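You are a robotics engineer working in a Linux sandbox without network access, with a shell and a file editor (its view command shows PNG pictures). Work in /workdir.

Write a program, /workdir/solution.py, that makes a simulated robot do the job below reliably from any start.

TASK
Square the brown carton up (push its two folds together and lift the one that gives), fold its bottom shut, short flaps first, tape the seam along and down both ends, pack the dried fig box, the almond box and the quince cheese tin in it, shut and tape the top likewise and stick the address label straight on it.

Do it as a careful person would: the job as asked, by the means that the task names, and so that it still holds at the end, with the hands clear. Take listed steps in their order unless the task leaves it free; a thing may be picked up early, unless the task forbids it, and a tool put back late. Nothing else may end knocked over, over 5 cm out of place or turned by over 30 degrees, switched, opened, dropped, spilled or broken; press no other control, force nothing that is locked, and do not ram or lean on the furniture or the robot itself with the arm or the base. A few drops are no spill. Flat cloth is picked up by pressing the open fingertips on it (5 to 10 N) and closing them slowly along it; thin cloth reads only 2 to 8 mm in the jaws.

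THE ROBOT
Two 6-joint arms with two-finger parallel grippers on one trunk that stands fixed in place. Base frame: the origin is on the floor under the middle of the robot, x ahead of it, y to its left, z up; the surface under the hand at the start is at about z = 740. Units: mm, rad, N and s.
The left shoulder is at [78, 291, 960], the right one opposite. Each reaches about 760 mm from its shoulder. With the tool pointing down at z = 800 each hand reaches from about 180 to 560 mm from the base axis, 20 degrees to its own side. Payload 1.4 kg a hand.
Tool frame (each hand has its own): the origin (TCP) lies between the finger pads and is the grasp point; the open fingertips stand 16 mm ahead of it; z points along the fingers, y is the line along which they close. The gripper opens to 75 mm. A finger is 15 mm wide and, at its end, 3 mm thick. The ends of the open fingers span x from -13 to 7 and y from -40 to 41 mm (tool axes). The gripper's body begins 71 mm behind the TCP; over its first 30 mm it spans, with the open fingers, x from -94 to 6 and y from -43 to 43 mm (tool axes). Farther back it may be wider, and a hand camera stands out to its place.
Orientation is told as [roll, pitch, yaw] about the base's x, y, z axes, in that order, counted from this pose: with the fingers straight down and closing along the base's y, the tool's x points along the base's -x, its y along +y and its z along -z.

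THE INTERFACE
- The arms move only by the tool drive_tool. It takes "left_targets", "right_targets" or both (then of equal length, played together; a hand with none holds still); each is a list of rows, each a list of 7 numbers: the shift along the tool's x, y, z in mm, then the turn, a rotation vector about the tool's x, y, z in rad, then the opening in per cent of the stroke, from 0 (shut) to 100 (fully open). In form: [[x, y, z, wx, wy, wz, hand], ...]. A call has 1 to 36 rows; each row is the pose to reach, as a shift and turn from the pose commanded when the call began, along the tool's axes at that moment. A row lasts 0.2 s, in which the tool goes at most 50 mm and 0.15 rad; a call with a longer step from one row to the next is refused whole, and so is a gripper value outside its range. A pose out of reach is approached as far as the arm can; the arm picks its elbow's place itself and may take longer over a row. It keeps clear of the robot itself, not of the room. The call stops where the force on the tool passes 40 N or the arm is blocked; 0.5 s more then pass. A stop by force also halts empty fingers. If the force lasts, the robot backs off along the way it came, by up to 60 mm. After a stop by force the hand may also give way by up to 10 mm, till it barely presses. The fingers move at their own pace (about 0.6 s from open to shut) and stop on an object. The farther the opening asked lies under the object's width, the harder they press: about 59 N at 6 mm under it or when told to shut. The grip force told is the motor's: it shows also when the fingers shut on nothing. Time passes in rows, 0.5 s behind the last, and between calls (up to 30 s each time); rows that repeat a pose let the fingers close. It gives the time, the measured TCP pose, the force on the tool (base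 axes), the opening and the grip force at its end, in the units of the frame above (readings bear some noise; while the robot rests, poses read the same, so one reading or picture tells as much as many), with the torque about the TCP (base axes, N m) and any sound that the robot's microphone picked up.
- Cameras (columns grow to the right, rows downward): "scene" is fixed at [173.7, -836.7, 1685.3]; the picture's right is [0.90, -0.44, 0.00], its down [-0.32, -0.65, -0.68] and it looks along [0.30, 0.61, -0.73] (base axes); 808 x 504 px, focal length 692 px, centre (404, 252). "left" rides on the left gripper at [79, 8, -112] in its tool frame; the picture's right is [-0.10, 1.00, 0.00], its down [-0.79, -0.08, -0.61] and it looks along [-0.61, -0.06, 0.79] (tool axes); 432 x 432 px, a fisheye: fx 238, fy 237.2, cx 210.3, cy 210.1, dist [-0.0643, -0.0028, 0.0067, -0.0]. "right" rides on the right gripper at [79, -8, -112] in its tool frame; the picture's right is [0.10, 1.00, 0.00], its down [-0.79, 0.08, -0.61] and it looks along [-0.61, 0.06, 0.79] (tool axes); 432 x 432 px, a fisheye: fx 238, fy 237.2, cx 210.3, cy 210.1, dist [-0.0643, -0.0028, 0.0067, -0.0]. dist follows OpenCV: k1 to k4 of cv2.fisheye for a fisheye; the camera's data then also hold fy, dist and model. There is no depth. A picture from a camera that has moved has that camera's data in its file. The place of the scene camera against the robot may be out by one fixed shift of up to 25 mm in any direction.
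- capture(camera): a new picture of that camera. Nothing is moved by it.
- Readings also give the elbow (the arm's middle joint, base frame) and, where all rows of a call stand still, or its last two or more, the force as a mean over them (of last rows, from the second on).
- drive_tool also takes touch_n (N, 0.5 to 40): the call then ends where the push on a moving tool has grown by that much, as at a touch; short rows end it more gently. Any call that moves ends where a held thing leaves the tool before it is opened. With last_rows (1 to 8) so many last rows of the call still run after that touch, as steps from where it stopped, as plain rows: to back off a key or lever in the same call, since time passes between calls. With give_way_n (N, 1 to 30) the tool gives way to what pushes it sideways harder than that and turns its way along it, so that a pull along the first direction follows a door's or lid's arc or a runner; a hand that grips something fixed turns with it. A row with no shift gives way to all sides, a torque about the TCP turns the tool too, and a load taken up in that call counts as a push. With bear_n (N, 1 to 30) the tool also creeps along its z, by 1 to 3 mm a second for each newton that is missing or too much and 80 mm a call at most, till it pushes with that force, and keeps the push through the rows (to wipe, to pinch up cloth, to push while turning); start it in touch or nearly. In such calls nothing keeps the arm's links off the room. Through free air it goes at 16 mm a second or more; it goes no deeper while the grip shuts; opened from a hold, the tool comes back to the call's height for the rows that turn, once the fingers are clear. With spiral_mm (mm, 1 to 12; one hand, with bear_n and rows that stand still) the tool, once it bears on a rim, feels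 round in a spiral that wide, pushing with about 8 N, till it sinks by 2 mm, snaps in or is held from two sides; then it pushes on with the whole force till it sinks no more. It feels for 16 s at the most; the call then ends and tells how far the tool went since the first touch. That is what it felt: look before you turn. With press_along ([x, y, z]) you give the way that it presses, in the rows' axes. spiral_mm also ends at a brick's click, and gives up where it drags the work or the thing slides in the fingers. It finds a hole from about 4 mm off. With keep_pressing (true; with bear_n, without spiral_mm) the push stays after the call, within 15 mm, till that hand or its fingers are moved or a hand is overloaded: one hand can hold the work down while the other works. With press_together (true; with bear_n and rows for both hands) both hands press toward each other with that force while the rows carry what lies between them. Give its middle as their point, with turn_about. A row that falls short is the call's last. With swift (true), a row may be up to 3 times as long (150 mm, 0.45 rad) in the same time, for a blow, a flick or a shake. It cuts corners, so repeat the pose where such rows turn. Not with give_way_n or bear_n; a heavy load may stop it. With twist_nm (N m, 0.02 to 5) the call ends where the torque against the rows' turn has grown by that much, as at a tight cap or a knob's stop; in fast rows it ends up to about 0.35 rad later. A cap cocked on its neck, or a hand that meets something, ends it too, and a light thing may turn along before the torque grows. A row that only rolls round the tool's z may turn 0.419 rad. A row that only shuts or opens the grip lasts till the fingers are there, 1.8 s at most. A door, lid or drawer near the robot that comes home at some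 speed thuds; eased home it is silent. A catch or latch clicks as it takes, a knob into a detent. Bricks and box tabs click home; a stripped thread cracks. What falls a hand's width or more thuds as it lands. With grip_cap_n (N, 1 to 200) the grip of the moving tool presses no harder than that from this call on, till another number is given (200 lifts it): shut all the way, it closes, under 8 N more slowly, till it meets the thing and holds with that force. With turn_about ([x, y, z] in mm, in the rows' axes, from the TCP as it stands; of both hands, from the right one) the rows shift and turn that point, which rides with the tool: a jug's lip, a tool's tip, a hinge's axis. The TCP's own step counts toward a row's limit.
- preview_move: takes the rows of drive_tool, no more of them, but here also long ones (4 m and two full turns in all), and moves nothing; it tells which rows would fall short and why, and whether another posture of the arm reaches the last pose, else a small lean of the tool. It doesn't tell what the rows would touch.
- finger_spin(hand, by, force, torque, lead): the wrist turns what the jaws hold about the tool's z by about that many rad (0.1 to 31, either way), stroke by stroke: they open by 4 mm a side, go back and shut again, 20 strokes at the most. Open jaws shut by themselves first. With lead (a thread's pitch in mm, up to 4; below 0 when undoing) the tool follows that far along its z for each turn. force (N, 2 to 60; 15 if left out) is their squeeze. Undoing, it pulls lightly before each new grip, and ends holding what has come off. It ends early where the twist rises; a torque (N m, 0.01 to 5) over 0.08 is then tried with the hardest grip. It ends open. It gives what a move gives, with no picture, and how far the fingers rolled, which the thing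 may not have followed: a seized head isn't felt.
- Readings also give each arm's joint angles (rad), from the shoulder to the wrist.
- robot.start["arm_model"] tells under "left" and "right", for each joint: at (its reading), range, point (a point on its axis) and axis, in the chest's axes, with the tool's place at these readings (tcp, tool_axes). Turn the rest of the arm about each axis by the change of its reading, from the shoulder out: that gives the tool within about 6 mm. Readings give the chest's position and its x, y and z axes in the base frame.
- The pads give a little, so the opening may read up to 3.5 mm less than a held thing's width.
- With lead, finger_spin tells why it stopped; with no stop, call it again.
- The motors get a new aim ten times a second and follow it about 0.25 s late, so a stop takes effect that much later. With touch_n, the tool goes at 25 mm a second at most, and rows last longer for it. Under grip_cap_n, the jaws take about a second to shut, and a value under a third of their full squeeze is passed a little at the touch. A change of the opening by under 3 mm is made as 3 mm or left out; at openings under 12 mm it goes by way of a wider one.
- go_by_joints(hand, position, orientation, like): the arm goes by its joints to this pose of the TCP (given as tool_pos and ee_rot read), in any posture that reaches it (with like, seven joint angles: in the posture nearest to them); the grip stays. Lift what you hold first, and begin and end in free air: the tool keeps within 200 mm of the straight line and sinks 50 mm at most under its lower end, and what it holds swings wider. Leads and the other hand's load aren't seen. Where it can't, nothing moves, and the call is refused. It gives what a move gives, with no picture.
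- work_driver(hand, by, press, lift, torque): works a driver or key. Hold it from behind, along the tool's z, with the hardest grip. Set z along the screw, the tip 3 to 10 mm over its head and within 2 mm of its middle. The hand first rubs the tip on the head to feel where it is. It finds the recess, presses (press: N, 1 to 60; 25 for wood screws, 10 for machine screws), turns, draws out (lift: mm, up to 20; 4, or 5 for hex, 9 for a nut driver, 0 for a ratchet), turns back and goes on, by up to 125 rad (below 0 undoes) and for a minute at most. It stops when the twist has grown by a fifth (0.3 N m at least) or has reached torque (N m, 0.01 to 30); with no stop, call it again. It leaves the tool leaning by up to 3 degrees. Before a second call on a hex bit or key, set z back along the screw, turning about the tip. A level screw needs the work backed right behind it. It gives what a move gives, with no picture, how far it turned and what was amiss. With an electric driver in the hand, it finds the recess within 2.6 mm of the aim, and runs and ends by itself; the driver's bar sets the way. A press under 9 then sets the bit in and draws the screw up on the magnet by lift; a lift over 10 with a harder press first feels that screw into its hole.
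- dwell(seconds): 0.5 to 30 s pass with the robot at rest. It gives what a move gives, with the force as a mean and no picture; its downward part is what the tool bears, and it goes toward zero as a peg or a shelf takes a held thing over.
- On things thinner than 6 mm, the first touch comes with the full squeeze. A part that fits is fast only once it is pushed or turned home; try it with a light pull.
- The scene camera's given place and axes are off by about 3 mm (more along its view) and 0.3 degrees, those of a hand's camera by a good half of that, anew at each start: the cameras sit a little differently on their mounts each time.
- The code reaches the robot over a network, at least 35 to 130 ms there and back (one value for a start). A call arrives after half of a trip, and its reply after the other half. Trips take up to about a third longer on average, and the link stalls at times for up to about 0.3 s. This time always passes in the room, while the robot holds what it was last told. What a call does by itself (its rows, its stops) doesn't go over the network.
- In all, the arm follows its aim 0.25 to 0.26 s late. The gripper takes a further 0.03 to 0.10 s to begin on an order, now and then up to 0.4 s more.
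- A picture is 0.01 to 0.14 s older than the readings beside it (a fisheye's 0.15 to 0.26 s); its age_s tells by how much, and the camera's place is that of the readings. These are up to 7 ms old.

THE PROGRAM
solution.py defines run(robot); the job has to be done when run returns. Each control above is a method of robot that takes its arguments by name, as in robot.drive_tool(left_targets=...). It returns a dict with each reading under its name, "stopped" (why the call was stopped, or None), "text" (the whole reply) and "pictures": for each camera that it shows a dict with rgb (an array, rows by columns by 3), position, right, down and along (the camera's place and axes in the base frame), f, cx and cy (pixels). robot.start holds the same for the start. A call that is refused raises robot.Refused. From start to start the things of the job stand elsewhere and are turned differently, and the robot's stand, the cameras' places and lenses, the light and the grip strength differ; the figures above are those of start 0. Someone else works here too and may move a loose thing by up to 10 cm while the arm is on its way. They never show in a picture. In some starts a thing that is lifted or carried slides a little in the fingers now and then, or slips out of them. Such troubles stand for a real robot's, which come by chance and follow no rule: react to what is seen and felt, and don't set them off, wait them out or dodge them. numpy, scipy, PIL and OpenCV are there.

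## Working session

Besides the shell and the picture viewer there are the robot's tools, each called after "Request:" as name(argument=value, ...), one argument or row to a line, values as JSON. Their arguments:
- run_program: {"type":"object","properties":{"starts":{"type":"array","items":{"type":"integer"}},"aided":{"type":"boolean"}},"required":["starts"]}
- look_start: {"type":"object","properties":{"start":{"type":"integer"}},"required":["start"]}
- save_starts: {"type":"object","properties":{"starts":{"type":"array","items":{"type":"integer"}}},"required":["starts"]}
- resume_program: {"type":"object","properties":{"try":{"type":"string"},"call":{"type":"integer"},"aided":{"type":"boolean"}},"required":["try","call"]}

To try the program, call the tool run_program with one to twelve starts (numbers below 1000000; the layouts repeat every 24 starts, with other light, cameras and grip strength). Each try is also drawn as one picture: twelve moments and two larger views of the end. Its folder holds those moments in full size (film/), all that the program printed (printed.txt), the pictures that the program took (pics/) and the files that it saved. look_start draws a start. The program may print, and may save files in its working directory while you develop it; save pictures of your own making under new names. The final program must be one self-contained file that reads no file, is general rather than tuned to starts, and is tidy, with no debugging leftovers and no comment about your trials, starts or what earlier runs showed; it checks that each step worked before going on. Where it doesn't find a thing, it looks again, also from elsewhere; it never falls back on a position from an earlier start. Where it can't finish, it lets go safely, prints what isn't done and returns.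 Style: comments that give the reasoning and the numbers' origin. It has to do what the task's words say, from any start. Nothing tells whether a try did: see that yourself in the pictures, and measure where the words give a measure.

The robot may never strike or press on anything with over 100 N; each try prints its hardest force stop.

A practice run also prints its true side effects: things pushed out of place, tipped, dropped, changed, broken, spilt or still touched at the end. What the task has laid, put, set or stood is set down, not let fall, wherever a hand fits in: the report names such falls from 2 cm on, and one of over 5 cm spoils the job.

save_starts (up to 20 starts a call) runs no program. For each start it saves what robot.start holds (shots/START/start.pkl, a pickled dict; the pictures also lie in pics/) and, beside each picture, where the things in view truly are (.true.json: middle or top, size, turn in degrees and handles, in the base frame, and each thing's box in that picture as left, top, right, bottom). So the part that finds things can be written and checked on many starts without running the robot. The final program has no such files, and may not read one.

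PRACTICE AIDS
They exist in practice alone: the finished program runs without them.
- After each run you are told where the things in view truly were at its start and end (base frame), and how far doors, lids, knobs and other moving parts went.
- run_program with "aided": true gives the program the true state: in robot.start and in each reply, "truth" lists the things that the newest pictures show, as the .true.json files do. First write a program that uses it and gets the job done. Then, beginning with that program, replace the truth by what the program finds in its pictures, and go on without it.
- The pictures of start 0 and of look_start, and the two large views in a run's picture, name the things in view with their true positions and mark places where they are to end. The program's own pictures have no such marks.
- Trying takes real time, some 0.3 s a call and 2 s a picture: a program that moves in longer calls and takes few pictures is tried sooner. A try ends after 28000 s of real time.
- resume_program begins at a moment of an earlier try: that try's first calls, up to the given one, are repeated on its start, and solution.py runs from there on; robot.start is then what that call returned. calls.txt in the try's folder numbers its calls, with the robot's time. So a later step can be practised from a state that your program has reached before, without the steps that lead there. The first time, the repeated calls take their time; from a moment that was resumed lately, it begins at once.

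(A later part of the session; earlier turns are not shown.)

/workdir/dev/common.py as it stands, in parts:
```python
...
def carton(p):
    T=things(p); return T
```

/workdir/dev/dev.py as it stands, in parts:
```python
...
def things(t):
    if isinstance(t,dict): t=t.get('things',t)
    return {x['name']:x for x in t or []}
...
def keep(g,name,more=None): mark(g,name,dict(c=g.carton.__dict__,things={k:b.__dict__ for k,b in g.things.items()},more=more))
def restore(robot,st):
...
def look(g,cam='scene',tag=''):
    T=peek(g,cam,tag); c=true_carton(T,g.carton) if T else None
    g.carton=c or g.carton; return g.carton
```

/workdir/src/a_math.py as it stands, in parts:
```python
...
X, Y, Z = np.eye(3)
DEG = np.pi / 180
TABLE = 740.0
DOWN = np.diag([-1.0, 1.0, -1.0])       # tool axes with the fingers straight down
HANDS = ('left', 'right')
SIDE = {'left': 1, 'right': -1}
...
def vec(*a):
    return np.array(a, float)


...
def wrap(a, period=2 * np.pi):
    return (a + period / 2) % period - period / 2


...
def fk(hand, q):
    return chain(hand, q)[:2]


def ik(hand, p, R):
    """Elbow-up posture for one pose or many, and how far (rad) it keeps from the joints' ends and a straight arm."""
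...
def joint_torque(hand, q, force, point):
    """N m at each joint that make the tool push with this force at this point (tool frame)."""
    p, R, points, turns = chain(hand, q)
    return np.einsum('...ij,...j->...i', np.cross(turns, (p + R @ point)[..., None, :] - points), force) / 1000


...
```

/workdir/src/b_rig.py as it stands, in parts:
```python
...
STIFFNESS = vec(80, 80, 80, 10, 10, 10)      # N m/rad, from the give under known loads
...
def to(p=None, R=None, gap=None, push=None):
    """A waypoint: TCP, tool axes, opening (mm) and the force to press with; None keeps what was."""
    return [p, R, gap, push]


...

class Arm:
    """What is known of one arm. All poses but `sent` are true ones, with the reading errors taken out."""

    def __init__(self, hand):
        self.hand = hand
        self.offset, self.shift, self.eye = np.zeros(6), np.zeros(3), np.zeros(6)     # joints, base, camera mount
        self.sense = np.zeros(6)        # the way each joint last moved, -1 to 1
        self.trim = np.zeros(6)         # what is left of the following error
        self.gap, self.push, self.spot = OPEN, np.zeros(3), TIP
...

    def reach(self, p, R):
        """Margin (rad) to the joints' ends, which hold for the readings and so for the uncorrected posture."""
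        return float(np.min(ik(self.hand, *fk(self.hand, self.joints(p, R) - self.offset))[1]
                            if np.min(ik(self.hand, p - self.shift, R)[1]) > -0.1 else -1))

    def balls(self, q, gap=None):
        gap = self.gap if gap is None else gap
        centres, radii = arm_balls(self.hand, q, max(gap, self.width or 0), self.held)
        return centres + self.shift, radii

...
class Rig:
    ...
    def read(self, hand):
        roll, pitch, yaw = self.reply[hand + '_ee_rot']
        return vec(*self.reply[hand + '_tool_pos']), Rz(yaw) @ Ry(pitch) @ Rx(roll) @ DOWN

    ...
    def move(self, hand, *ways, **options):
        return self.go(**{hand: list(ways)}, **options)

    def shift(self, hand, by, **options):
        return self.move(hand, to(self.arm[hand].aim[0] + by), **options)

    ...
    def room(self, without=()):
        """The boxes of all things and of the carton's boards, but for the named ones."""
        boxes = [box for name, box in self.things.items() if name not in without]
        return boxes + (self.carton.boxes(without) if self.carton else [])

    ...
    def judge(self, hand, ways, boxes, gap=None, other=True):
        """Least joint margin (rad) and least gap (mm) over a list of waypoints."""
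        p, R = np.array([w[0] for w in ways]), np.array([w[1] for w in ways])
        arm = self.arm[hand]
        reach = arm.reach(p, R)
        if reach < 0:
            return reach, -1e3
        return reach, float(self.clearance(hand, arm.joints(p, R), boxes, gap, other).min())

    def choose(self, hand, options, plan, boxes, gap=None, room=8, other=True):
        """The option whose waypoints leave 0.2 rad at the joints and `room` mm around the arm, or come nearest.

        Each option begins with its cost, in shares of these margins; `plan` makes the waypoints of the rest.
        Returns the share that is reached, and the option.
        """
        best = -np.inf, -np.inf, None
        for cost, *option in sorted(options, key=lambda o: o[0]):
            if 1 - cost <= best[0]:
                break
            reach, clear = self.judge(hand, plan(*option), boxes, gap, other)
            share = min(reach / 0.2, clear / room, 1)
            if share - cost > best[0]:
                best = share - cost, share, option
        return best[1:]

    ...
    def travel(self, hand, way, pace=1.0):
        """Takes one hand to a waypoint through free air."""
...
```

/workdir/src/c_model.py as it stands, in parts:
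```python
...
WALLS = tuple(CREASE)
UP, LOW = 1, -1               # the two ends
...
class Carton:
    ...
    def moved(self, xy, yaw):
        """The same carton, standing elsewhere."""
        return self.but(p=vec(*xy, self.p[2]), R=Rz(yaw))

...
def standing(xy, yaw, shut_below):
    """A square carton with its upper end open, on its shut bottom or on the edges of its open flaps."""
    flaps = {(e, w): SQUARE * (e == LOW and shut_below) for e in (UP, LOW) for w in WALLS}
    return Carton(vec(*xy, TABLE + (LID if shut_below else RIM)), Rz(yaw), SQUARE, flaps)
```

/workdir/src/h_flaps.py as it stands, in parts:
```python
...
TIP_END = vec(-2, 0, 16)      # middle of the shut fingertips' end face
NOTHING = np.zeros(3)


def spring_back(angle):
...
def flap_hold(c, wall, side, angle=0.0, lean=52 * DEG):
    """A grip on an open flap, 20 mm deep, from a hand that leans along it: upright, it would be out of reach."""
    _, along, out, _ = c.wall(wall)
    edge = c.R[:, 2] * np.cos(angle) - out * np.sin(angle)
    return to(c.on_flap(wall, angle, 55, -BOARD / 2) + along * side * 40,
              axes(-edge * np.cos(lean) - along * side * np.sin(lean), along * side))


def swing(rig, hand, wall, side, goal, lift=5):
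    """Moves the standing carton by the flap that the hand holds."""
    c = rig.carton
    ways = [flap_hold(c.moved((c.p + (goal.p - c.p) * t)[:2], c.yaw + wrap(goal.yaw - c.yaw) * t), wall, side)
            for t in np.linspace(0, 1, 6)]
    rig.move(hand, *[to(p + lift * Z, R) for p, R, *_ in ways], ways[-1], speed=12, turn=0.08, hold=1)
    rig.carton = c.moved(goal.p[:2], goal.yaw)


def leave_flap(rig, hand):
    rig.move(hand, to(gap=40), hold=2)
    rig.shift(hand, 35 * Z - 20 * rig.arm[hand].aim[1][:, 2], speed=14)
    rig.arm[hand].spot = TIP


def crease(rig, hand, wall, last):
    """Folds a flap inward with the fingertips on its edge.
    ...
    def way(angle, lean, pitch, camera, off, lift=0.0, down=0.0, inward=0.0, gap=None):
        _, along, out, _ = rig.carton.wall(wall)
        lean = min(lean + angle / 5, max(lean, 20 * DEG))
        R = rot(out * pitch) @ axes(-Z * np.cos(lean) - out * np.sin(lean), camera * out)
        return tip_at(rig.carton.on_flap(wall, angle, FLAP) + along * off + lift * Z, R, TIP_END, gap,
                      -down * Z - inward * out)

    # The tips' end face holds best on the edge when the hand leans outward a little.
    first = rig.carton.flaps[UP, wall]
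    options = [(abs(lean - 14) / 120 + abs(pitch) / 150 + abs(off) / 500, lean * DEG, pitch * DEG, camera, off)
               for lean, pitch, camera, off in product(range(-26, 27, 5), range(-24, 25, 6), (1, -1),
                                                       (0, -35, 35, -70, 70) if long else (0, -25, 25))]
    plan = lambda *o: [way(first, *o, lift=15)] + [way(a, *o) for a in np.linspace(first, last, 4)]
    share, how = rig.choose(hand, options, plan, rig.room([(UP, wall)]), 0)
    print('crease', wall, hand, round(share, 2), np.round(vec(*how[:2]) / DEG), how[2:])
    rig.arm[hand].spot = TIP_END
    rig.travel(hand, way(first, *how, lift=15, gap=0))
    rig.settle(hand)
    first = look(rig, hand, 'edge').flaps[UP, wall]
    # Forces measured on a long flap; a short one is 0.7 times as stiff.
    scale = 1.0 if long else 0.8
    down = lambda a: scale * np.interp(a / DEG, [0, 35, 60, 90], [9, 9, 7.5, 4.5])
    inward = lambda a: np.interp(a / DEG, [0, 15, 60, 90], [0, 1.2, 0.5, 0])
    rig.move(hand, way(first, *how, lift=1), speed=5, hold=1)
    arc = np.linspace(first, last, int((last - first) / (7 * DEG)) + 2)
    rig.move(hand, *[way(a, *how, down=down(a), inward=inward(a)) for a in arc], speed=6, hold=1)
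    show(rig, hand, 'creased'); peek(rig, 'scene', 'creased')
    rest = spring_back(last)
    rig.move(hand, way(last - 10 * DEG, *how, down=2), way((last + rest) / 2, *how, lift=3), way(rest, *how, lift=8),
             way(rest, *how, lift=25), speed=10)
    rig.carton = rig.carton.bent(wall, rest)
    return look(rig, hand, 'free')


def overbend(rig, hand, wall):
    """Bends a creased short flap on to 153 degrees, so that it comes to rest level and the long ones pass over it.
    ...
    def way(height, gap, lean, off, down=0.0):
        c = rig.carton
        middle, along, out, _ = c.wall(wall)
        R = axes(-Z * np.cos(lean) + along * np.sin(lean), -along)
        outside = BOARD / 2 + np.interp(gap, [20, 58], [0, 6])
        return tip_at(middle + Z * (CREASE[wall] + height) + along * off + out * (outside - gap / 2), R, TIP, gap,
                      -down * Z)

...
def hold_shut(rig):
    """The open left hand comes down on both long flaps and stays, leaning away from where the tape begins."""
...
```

```bash
cd /workdir && python3 - <<'E'
s=open('src/b_rig.py').read()
a=s.index('    def reach(self'); b=s.index('    def balls(self')
s=s[:a]+'''    def reach(self, p, R, push=None):
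        """Margin (rad) to the joints' ends. They hold for the command, and so with the lead for a push."""
        q, margin = ik(self.hand, p - self.shift, R)
        if np.min(margin) < -0.1:
            return -1.0
        q = q - self.offset
        if push is not None:
            q = q + joint_torque(self.hand, q, push, self.spot) / STIFFNESS
        return float(np.min(ik(self.hand, *fk(self.hand, q))[1]))

'''+s[b:]
s=s.replace("        reach = arm.reach(p, R)\n        if reach < 0:","        reach = arm.reach(p, R, np.array([NOTHING if w[3] is None else w[3] for w in ways]))\n        if reach < 0:")
s=s.replace("leave 0.2 rad","leave 0.15 rad").replace("min(reach / 0.2,","min(reach / 0.15,")
open('src/b_rig.py','w').write(s)
s=open('src/a_math.py').read()
s=s.replace("np.einsum('...ij,...j->...i', np.cross(turns, (p + R @ point)[..., None, :] - points), force)","np.einsum('...ij,...j->...i', np.cross(turns, (p + R @ point)[..., None, :] - points), force)")
s=s.replace("DEG = np.pi / 180\n","NOTHING = np.zeros(3)\nDEG = np.pi / 180\n")
open('src/a_math.py','w').write(s)
s=open('src/h_flaps.py').read()
s=s.replace("NOTHING = np.zeros(3)\n","")
a=s.index('def swing'); b=s.index('def leave_flap')
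s=s[:a]+'''def shift_open(rig, xy, yaw):
    """Moves the standing carton by one of its open long flaps."""
    def ways(wall, side):
        c = rig.carton
        return [flap_hold(c.moved(c.p[:2] + (xy - c.p[:2]) * t, c.yaw + wrap(yaw - c.yaw) * t), wall, side)
                for t in np.linspace(0, 1, 5)]

    plans = [(*rig.choose(h, [(0, w, SIDE[h]) for w in ('far', 'near')], ways, list(rig.things.values()), other=False), h)
             for h in HANDS]
    print('shift', plans)
    share, how, hand = max(plans, key=lambda plan: plan[0])
    p, R, *_ = ways(*how)[0]
    rig.arm[hand].spot = NOTHING
    rig.travel(hand, to(p + 42 * Z, R, 45))
    look(rig, hand, 'flap')
    rig.move(hand, ways(*how)[0], speed=10)
    rig.move(hand, to(gap=0), hold=4)
    rig.move(hand, *[to(p + 5 * Z, R) for p, R, *_ in ways(*how)], ways(*how)[-1], speed=12, turn=0.08, hold=1)
    rig.carton = rig.carton.moved(xy, yaw)
    leave_flap(rig, hand)
    return look(rig, hand, 'shifted')


'''+s[b:]
s=s.replace('''    plan = lambda *o: [way(first, *o, lift=15)] + [way(a, *o) for a in np.linspace(first, last, 4)]
    share, how = rig.choose(hand, options, plan, rig.room([(UP, wall)]), 0)
''','''    # Forces measured on a long flap; a short one is 0.7 times as stiff.
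    down = lambda a: (1.0 if long else 0.8) * np.interp(a / DEG, [0, 35, 60, 90], [9, 9, 7.5, 4.5])
    inward = lambda a: np.interp(a / DEG, [0, 15, 60, 90], [0, 1.2, 0.5, 0])
    plan = lambda *o: [way(first, *o, lift=12)] + [way(a, *o, down=down(a)) for a in np.linspace(first, last, 4)]
    giving = [(UP, w) for w in WALLS if w == wall or rig.carton.flaps[UP, w] > 30 * DEG]
    share, how = rig.choose(hand, options, plan, rig.room(giving), 0)
''')
a=s.index("    # Forces measured on a long flap; a short one is 0.7 times as stiff.\n    scale"); b=s.index("    rig.move(hand, way(first, *how, lift=1)")
s=s[:a]+s[b:]
s=s.replace("lift=15, gap=0","lift=12, gap=0").replace("abs(off) / 500","abs(off) / 1500")
open('src/h_flaps.py','w').write(s)
E
cat > dev/y1.py <<'E'
HOME={'left':to(vec(300,300,1000),DOWN),'right':to(vec(300,-330,1000),DOWN)}
def exp(robot,st):
    g=restore(robot,st); g.carton=standing((430,0),-8*DEG,False)
    leave_flap(g,'right'); look(g,'right','left it')
    for h,w in (('right','right'),('left','left')):
        crease(g,h,w,85*DEG); overbend(g,h,w); g.travel(h,HOME[h])
    keep(g,'shorts')
    shift_open(g,vec(425,-50),10*DEG)
    g.travel('left',HOME['left'])
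    crease(g,'right','far',91*DEG); crease(g,'right','near',91*DEG); g.travel('right',HOME['right']); keep(g,'longs')
    hold_shut(g); keep(g,'shut')
E
dev/B dev/y1.py 031 held
```

```text
crease right right 1 [14. 12.] [1, 0]
overbend right right 0.82 [0.2792526803190927, -35]
   !! t=29 apart 249 reach {'r': 0.08} obst {'r': 200}
crease left left 1 [14. -6.] [-1, 0]
overbend left left 0.99 [0.13962634015954636, -30]
== mark shorts call 24 t=62
shift [(1, ['far', 1], 'left'), (1, ['near', -1], 'right')]
Traceback (most recent call last):
  File "/workdir/dev/fake.py", line 34, in <module>
    spy=ns['Spy'](Fake()); ns['exp'](spy,pickle.loads(ns['ST']) if ns['ST'] else None)
                           ~~~~~~~~~^^^^^^^^^^^^^^^^^^^^^^^^^^^^^^^^^^^^^^^^^^^^^^^^^^
  File "<string>", line 912, in exp
  File "<string>", line 633, in shift_open
  File "<string>", line 507, in travel
GiveUp: the left arm cannot reach [ 512.   29. 1023.]resume 031_start6 call 35
```

```bash
cd /workdir && python3 - <<'E'
s=open('src/h_flaps.py').read()
s=s.replace('''    plans = [(*rig.choose(h, [(0, w, SIDE[h]) for w in ('far', 'near')], ways, list(rig.things.values()), other=False), h)
             for h in HANDS]''','''    plan = lambda *o: [backed(ways(*o)[0], 65), *ways(*o), backed(ways(*o)[-1], 65)]
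    plans = [(*rig.choose(h, [(0, w, SIDE[h]) for w in ('far', 'near')], plan, list(rig.things.values()), other=False), h)
             for h in HANDS]''')
s=s.replace('''    p, R, *_ = ways(*how)[0]
''','').replace("rig.travel(hand, to(p + 42 * Z, R, 45))","rig.travel(hand, backed(ways(*how)[0], 65, 45))")
s=s.replace("    rig.shift(hand, 35 * Z - 20 * rig.arm[hand].aim[1][:, 2], speed=14)","    rig.move(hand, backed(rig.arm[hand].aim, 65), speed=14)")
open('src/h_flaps.py','w').write(s)
s=open('src/b_rig.py').read()
s=s.replace('''class Arm:''','''def backed(way, by, gap=None):
    """The waypoint this far back along the fingers."""
    return to(way[0] - by * way[1][:, 2], way[1], gap)


class Arm:''')
open('src/b_rig.py','w').write(s)
E
dev/B dev/y1.py 031 held
```

```text
crease right right 1 [14. 12.] [1, 0]
overbend right right 0.82 [0.2792526803190927, -35]
   !! t=29 apart 249 reach {'r': 0.08} obst {'r': 200}
crease left left 1 [14. -6.] [-1, 0]
overbend left left 0.99 [0.13962634015954636, -30]
== mark shorts call 24 t=62
shift [(1, ['near', 1], 'left'), (0.17338868071124244, ['near', -1], 'right')]
crease far right 1 [-26.  12.] [-1, -35]
   !! t=80 apart 322 reach {'r': 0.09} obst {'r': 209}
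crease near right 1 [14. -6.] [1, 0]
   !! t=109 apart 290 reach {'r': 0.08} obst {'r': 208}
== mark longs call 42 t=111
== mark shut call 46 t=121resume 031_start6 call 35
```

Request:
resume_program(
  try="031_start6",
  call=35,
  aided=true,
)

```text
start 6: the program ran to its end; ended at 224 s after 73 calls; force stops 0; side effects: none; picture: runs/047_start6/film.png
truly, at the start (base frame, mm): dried fig box middle [353.0, 113.0, 758.0], turned -84.0 degrees; brown carton inside top [440.0, -55.0, 818.0], turned -90.0 degrees; almond box middle [417.0, 288.0, 757.0], turned -80.0 degrees; quince cheese tin middle [385.0, -385.0, 762.0], turned -90.0 degrees; address label middle [595.0, 200.0, 815.0], turned -90.0 degrees; brown carton back bottom flap middle [396.0, -205.0, 751.0], turned to 0.0 degrees (shut 90.0, open 0.0); brown carton right bottom flap middle [400.0, -235.0, 744.0], turned to -0.0 degrees (shut 90.0, open 0.0); brown carton back wall middle [490.0, -205.0, 751.0], turned to 178.0 degrees (shut 90.0, open 0.0); brown carton front bottom flap middle [396.0, -55.0, 742.0], turned to 0.0 degrees (shut 90.0, open 0.0); brown carton right wall middle [490.0, -235.0, 744.0], turned to 2.0 degrees (shut 90.0, open 0.0); brown carton left bottom flap middle [400.0, -25.0, 748.0], turned to 0.0 degrees (shut 90.0, open 0.0); brown carton left wall middle [490.0, -25.0, 748.0], turned to 2.0 degrees (shut 90.0, open 0.0); brown carton back top flap middle [584.0, -205.0, 751.0], turned to 0.0 degrees (shut 90.0, open 0.0); brown carton right top flap middle [580.0, -235.0, 744.0], turned to -0.0 degrees (shut 90.0, open 0.0); label feeder middle [621.0, 200.0, 777.0], turned -90.0 degrees; brown carton front top flap middle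 [584.0, -55.0, 742.0], turned to 0.0 degrees (shut 90.0, open 0.0)
truly, at the end (base frame, mm): brown carton middle [407.0, 28.0, 871.0], turned -78.0 degrees; dried fig box middle [418.0, 396.0, 758.0], turned 10.0 degrees; almond box middle [417.0, 288.0, 757.0], turned -80.0 degrees; quince cheese tin middle [385.0, -386.0, 762.0], turned -91.0 degrees; address label middle [595.0, 200.0, 815.0], turned -90.0 degrees; brown carton front bottom flap middle [408.0, 28.0, 965.0], turned to 0.2 degrees (shut 90.0, open 0.0); brown carton left bottom flap middle [465.0, 118.0, 949.0], turned to 46.0 degrees (shut 90.0, open 0.0); brown carton right bottom flap middle [499.0, -27.0, 930.0], turned to 78.7 degrees (shut 90.0, open 0.0); brown carton left wall middle [461.0, 145.0, 871.0], turned to 87.1 degrees (shut 90.0, open 0.0); brown carton back wall middle [559.0, 53.0, 871.0], turned to 92.9 degrees (shut 90.0, open 0.0); brown carton right wall middle [506.0, -64.0, 871.0], turned to 87.1 degrees (shut 90.0, open 0.0); brown carton front top flap middle [403.0, 27.0, 778.0], turned to -6.6 degrees (shut 90.0, open 0.0); brown carton back bottom flap middle [561.0, 53.0, 965.0], turned to -2.5 degrees (shut 90.0, open 0.0); brown carton left top flap middle [461.0, 144.0, 781.0], turned to 1.2 degrees (shut 90.0, open 0.0); brown carton right top flap middle [505.0, -65.0, 781.0], turned to -0.5 degrees (shut 90.0, open 0.0); label feeder middle [621.0, 200.0, 777.0], turned -90.0 degrees
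truly, parts that move: brown carton back bottom flap turns from 90 (shut) to 0 (open) degrees: 0 at the start, -13.8 to 3.5 on the way, -2.5 at the end; brown carton right bottom flap turns from 90 (shut) to 0 (open) degrees: -0 at the start, -0 to 150.1 on the way, 78.7 at the end; brown carton back wall turns from 90 (shut) to 0 (open) degrees: 178 at the start, 45 to 178 on the way, 92.9 at the end; brown carton front bottom flap turns from 90 (shut) to 0 (open) degrees: 0 at the start, -2 to 4.5 on the way, 0.2 at the end; brown carton right wall turns from 90 (shut) to 0 (open) degrees: 2 at the start, 2 to 135 on the way, 87.1 at the end; brown carton left bottom flap turns from 90 (shut) to 0 (open) degrees: 0 at the start, 0 to 89.9 on the way, 46 at the end; brown carton left wall turns from 90 (shut) to 0 (open) degrees: 2 at the start, 2 to 135 on the way, 87.1 at the end; brown carton back top flap turns from 90 (shut) to 0 (open) degrees: 0 at the start, 0 to 2.6 on the way, 2 at the end
```

```bash
cd /workdir && dev/L 170
```

```text
   [0 left it] c=[436  14 871] yaw -8.4 skew 80 UP n0 l0 f-3 r1 LOW n1 l0 f0 r-0
crease right right 1 [14. 12.] [1, 0]
   [1 edge] c=[436  14 871] yaw -8.4 skew 80 UP n0 l0 f-3 r1 LOW n1 l? f0 r-0
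creased  t=106 r spot [441. -22. 928.] err [-2.7 -0.5 -4. ] [-0.4  0.9 -0. ] F [0.5 0.  4.6] w 0.0
   [2 creased] c=[444  11 871] yaw -12.3 skew 87 UP n0 l0 f-6 r92 LOW n0 l? f2 r-0
   [3 free] c=[445  13 871] yaw -12.0 skew 85 UP n0 l0 f-6 r46 LOW n0 l? f2 r-0
overbend right right 0.54 [0.2792526803190927, -35]
   [4 over] c=[445  13 871] yaw -12.0 skew 85 UP n0 l0 f-6 r46 LOW n0 l? f2 r-0
down     t=118 r spot [394. -61. 888.] err [-2.   0.2 -2.5] [-0.1  0.3 -0.4] F [0.8 0.1 3.6] w 57.8
   [5 down] c=[448  13 871] yaw -13.3 skew 88 UP n0 l0 f-6 r129 LOW n0 l? f1 r-0
squeezed t=120 r spot [390. -73. 884.] err [-2.2  1.  -6.2] [0.3 0.8 0.1] F [3.1 3.5 1.2] w 30.8
   [6 squeezed] c=[444   8 871] yaw -12.1 skew 85 UP n0 l0 f-6 r150 LOW n0 l? f1 r-0
   [7 free] c=[441   9 871] yaw -12.6 skew 87 UP n0 l0 f-6 r100 LOW n0 l? f1 r-0
crease left left 1 [ 14. -12.] [1, 0]
   [8 edge] c=[441   9 871] yaw -12.6 skew 87 UP n0 l0 f-6 r100 LOW n0 l0 f1 r?
creased  t=140 l spot [442.  45. 926.] err [-3.6  3.6 -6.1] [ 1.4  1.2 -0.3] F [0.8 0.3 4.6] w 0.0
   [9 creased] c=[441   9 871] yaw -12.5 skew 87 UP n0 l90 f-6 r79 LOW n0 l0 f1 r-0
   [10 free] c=[441   8 871] yaw -12.5 skew 88 UP n0 l46 f-6 r79 LOW n0 l0 f? r-0
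overbend left left 0.94 [0.13962634015954636, -40]
   [11 over] c=[441   8 871] yaw -12.4 skew 88 UP n0 l46 f-6 r79 LOW n0 l? f1 r-0
down     t=152 l spot [418. 103. 887.] err [-2.6  0.4 -3.9] [1.  0.7 0. ] F [ 0.7 -1.   4.4] w 58.3
   [12 down] c=[441  11 871] yaw -12.9 skew 87 UP n-0 l50 f-6 r79 LOW n0 l0 f? r-0
squeezed t=155 l spot [423. 116. 893.] err [-0.4  0.9  2.9] [ 0.2 -0.1 -0.3] F [ 4.2 -3.3  4.7] w 47.1
   [13 squeezed] c=[446  17 877] yaw -11.2 skew 87 tilt 3 z[0.01 0.05 1.  ] UP n-0 l43 f-6 r79 LOW n0 l0 f? r-0
   [14 free] c=[446  14 871] yaw -9.9 skew 87 UP n-0 l34 f-6 r78 LOW n0 l? f? r-0
== mark shorts call 75 t=160
shift [(1, ['near', 1], 'left'), (0.26673322171470115, ['near', -1], 'right')]
   [15 flap] c=[446  14 871] yaw -9.9 skew 87 UP n-0 l35 f-6 r78 LOW n0 l0 f? r-0
   [16 shifted] c=[421 -48 871] yaw 10.3 skew 87 UP n-0 l35 f-6 r78 LOW n0 l0 f? r-0
crease far right 1 [-26.   6.] [-1, -70]
   [17 edge] c=[421 -48 871] yaw 10.3 skew 87 UP n-0 l35 f-6 r78 LOW n0 l0 f1 r-0
creased  t=194 r spot [ 438. -124.  926.] err [ 1.8 -2.6 -1.3] [-0.9 -1.1 -0.2] F [-4.9 -0.4  3.9] w 0.0
   [18 creased] c=[422 -49 871] yaw 9.8 skew 87 UP n-0 l35 f-2 r94 LOW n0 l0 f3 r-0
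   [19 free] c=[422 -49 871] yaw 9.9 skew 87 UP n-0 l35 f-2 r94 LOW n0 l0 f2 r-0
crease near right 1 [14. -6.] [1, 0]
   [20 edge] c=[422 -49 871] yaw 9.8 skew 87 UP n-0 l35 f-2 r94 LOW n0 l0 f? r-0
creased  t=208 r spot [431. -27. 991.] err [11.6 19.1 63.3] [ 7.3 -6.9  1.2] F [-5.4 -1.8 23.7] w 0.0
   [21 creased] c=[504 -13 868] yaw 7.4 skew 92 UP n4 l36 f-2 r79 LOW n-20 l2 f? r-1
   [22 free] c=[488 -15 871] yaw 7.6 skew 91 UP n1 l36 f-2 r79 LOW n-7 l2 f? r-1
== mark longs call 102 t=214
   [23 straddle] c=[488 -15 871] yaw 7.6 skew 91 UP n1 l36 f-2 r79 LOW n-7 l2 f? r-1
straddle t=224 l spot [450.  44. 877.] err [-33.5  24.3 -51.7] [ 7.7  9.  -0.3] F [ 0.4 -0.5  1.6] w 39.5
   [24 shut] c=[483  40 871] yaw 12.0 skew 87 UP n0 l46 f-2 r79 LOW n-7 l1 f? r-0
== mark shut call 108 t=224
```

```bash
cd /workdir && ls && ls src dev runs | head -150 && wc -l src/* dev/*.py
```

```text
dev
old
pics
runs
shots
solution.py
src
start0
v
dev:
B
L
b.sh
base.py
cal6.py
calfit.py
common.py
dev.py
dry.py
e1.py
e2.py
e3.py
e4.py
e5.py
e6.py
e7.py
e8.py
env.py
errfit.py
fake.py
lay.py
mk.sh
ov.py
rig2.py
search_tape.py
sheet.py
shift6
t1.py
t2.py
x0.py
x1.py
x2.py
x3.py
x4.py
x5.py
x6.py
x7.py
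x8.py
y1.py

runs:
003_start0
004_start12
005_start20
006_start6
007_start6
008_start6
009_start6
010_start6
011_start6
012_start6
013_start6
014_start6
015_start6
016_start6
017_start6
018_start6
019_start6
020_start6
021_start6
022_start6
023_start6
024_start6
025_start6
026_start6
027_start6
028_start6
029_start6
030_start6
031_start6
032_start6
033_start6
034_start6
035_start6
036_start6
037_start6
038_start6
039_start6
040_start6
041_start6
042_start6
043_start6
044_start6
045_start6
046_start6
047_start6

src:
a_math.py
b_rig.py
c_model.py
h_flaps.py
   209 src/a_math.py
   318 src/b_rig.py
    77 src/c_model.py
   147 src/h_flaps.py
   165 dev/base.py
     1 dev/cal6.py
    59 dev/calfit.py
     3 dev/common.py
   158 dev/dev.py
     3 dev/dry.py
    18 dev/e1.py
    24 dev/e2.py
    27 dev/e3.py
    20 dev/e4.py
    14 dev/e5.py
    19 dev/e6.py
    11 dev/e7.py
    10 dev/e8.py
     3 dev/env.py
    41 dev/errfit.py
    34 dev/fake.py
    29 dev/lay.py
    23 dev/ov.py
    90 dev/rig2.py
    27 dev/search_tape.py
    17 dev/sheet.py
    17 dev/t1.py
     7 dev/t2.py
   240 dev/x0.py
     7 dev/x1.py
     5 dev/x2.py
    20 dev/x3.py
    16 dev/x4.py
    14 dev/x5.py
    15 dev/x6.py
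     9 dev/x7.py
    26 dev/x8.py
    11 dev/y1.py
  1934 total
```

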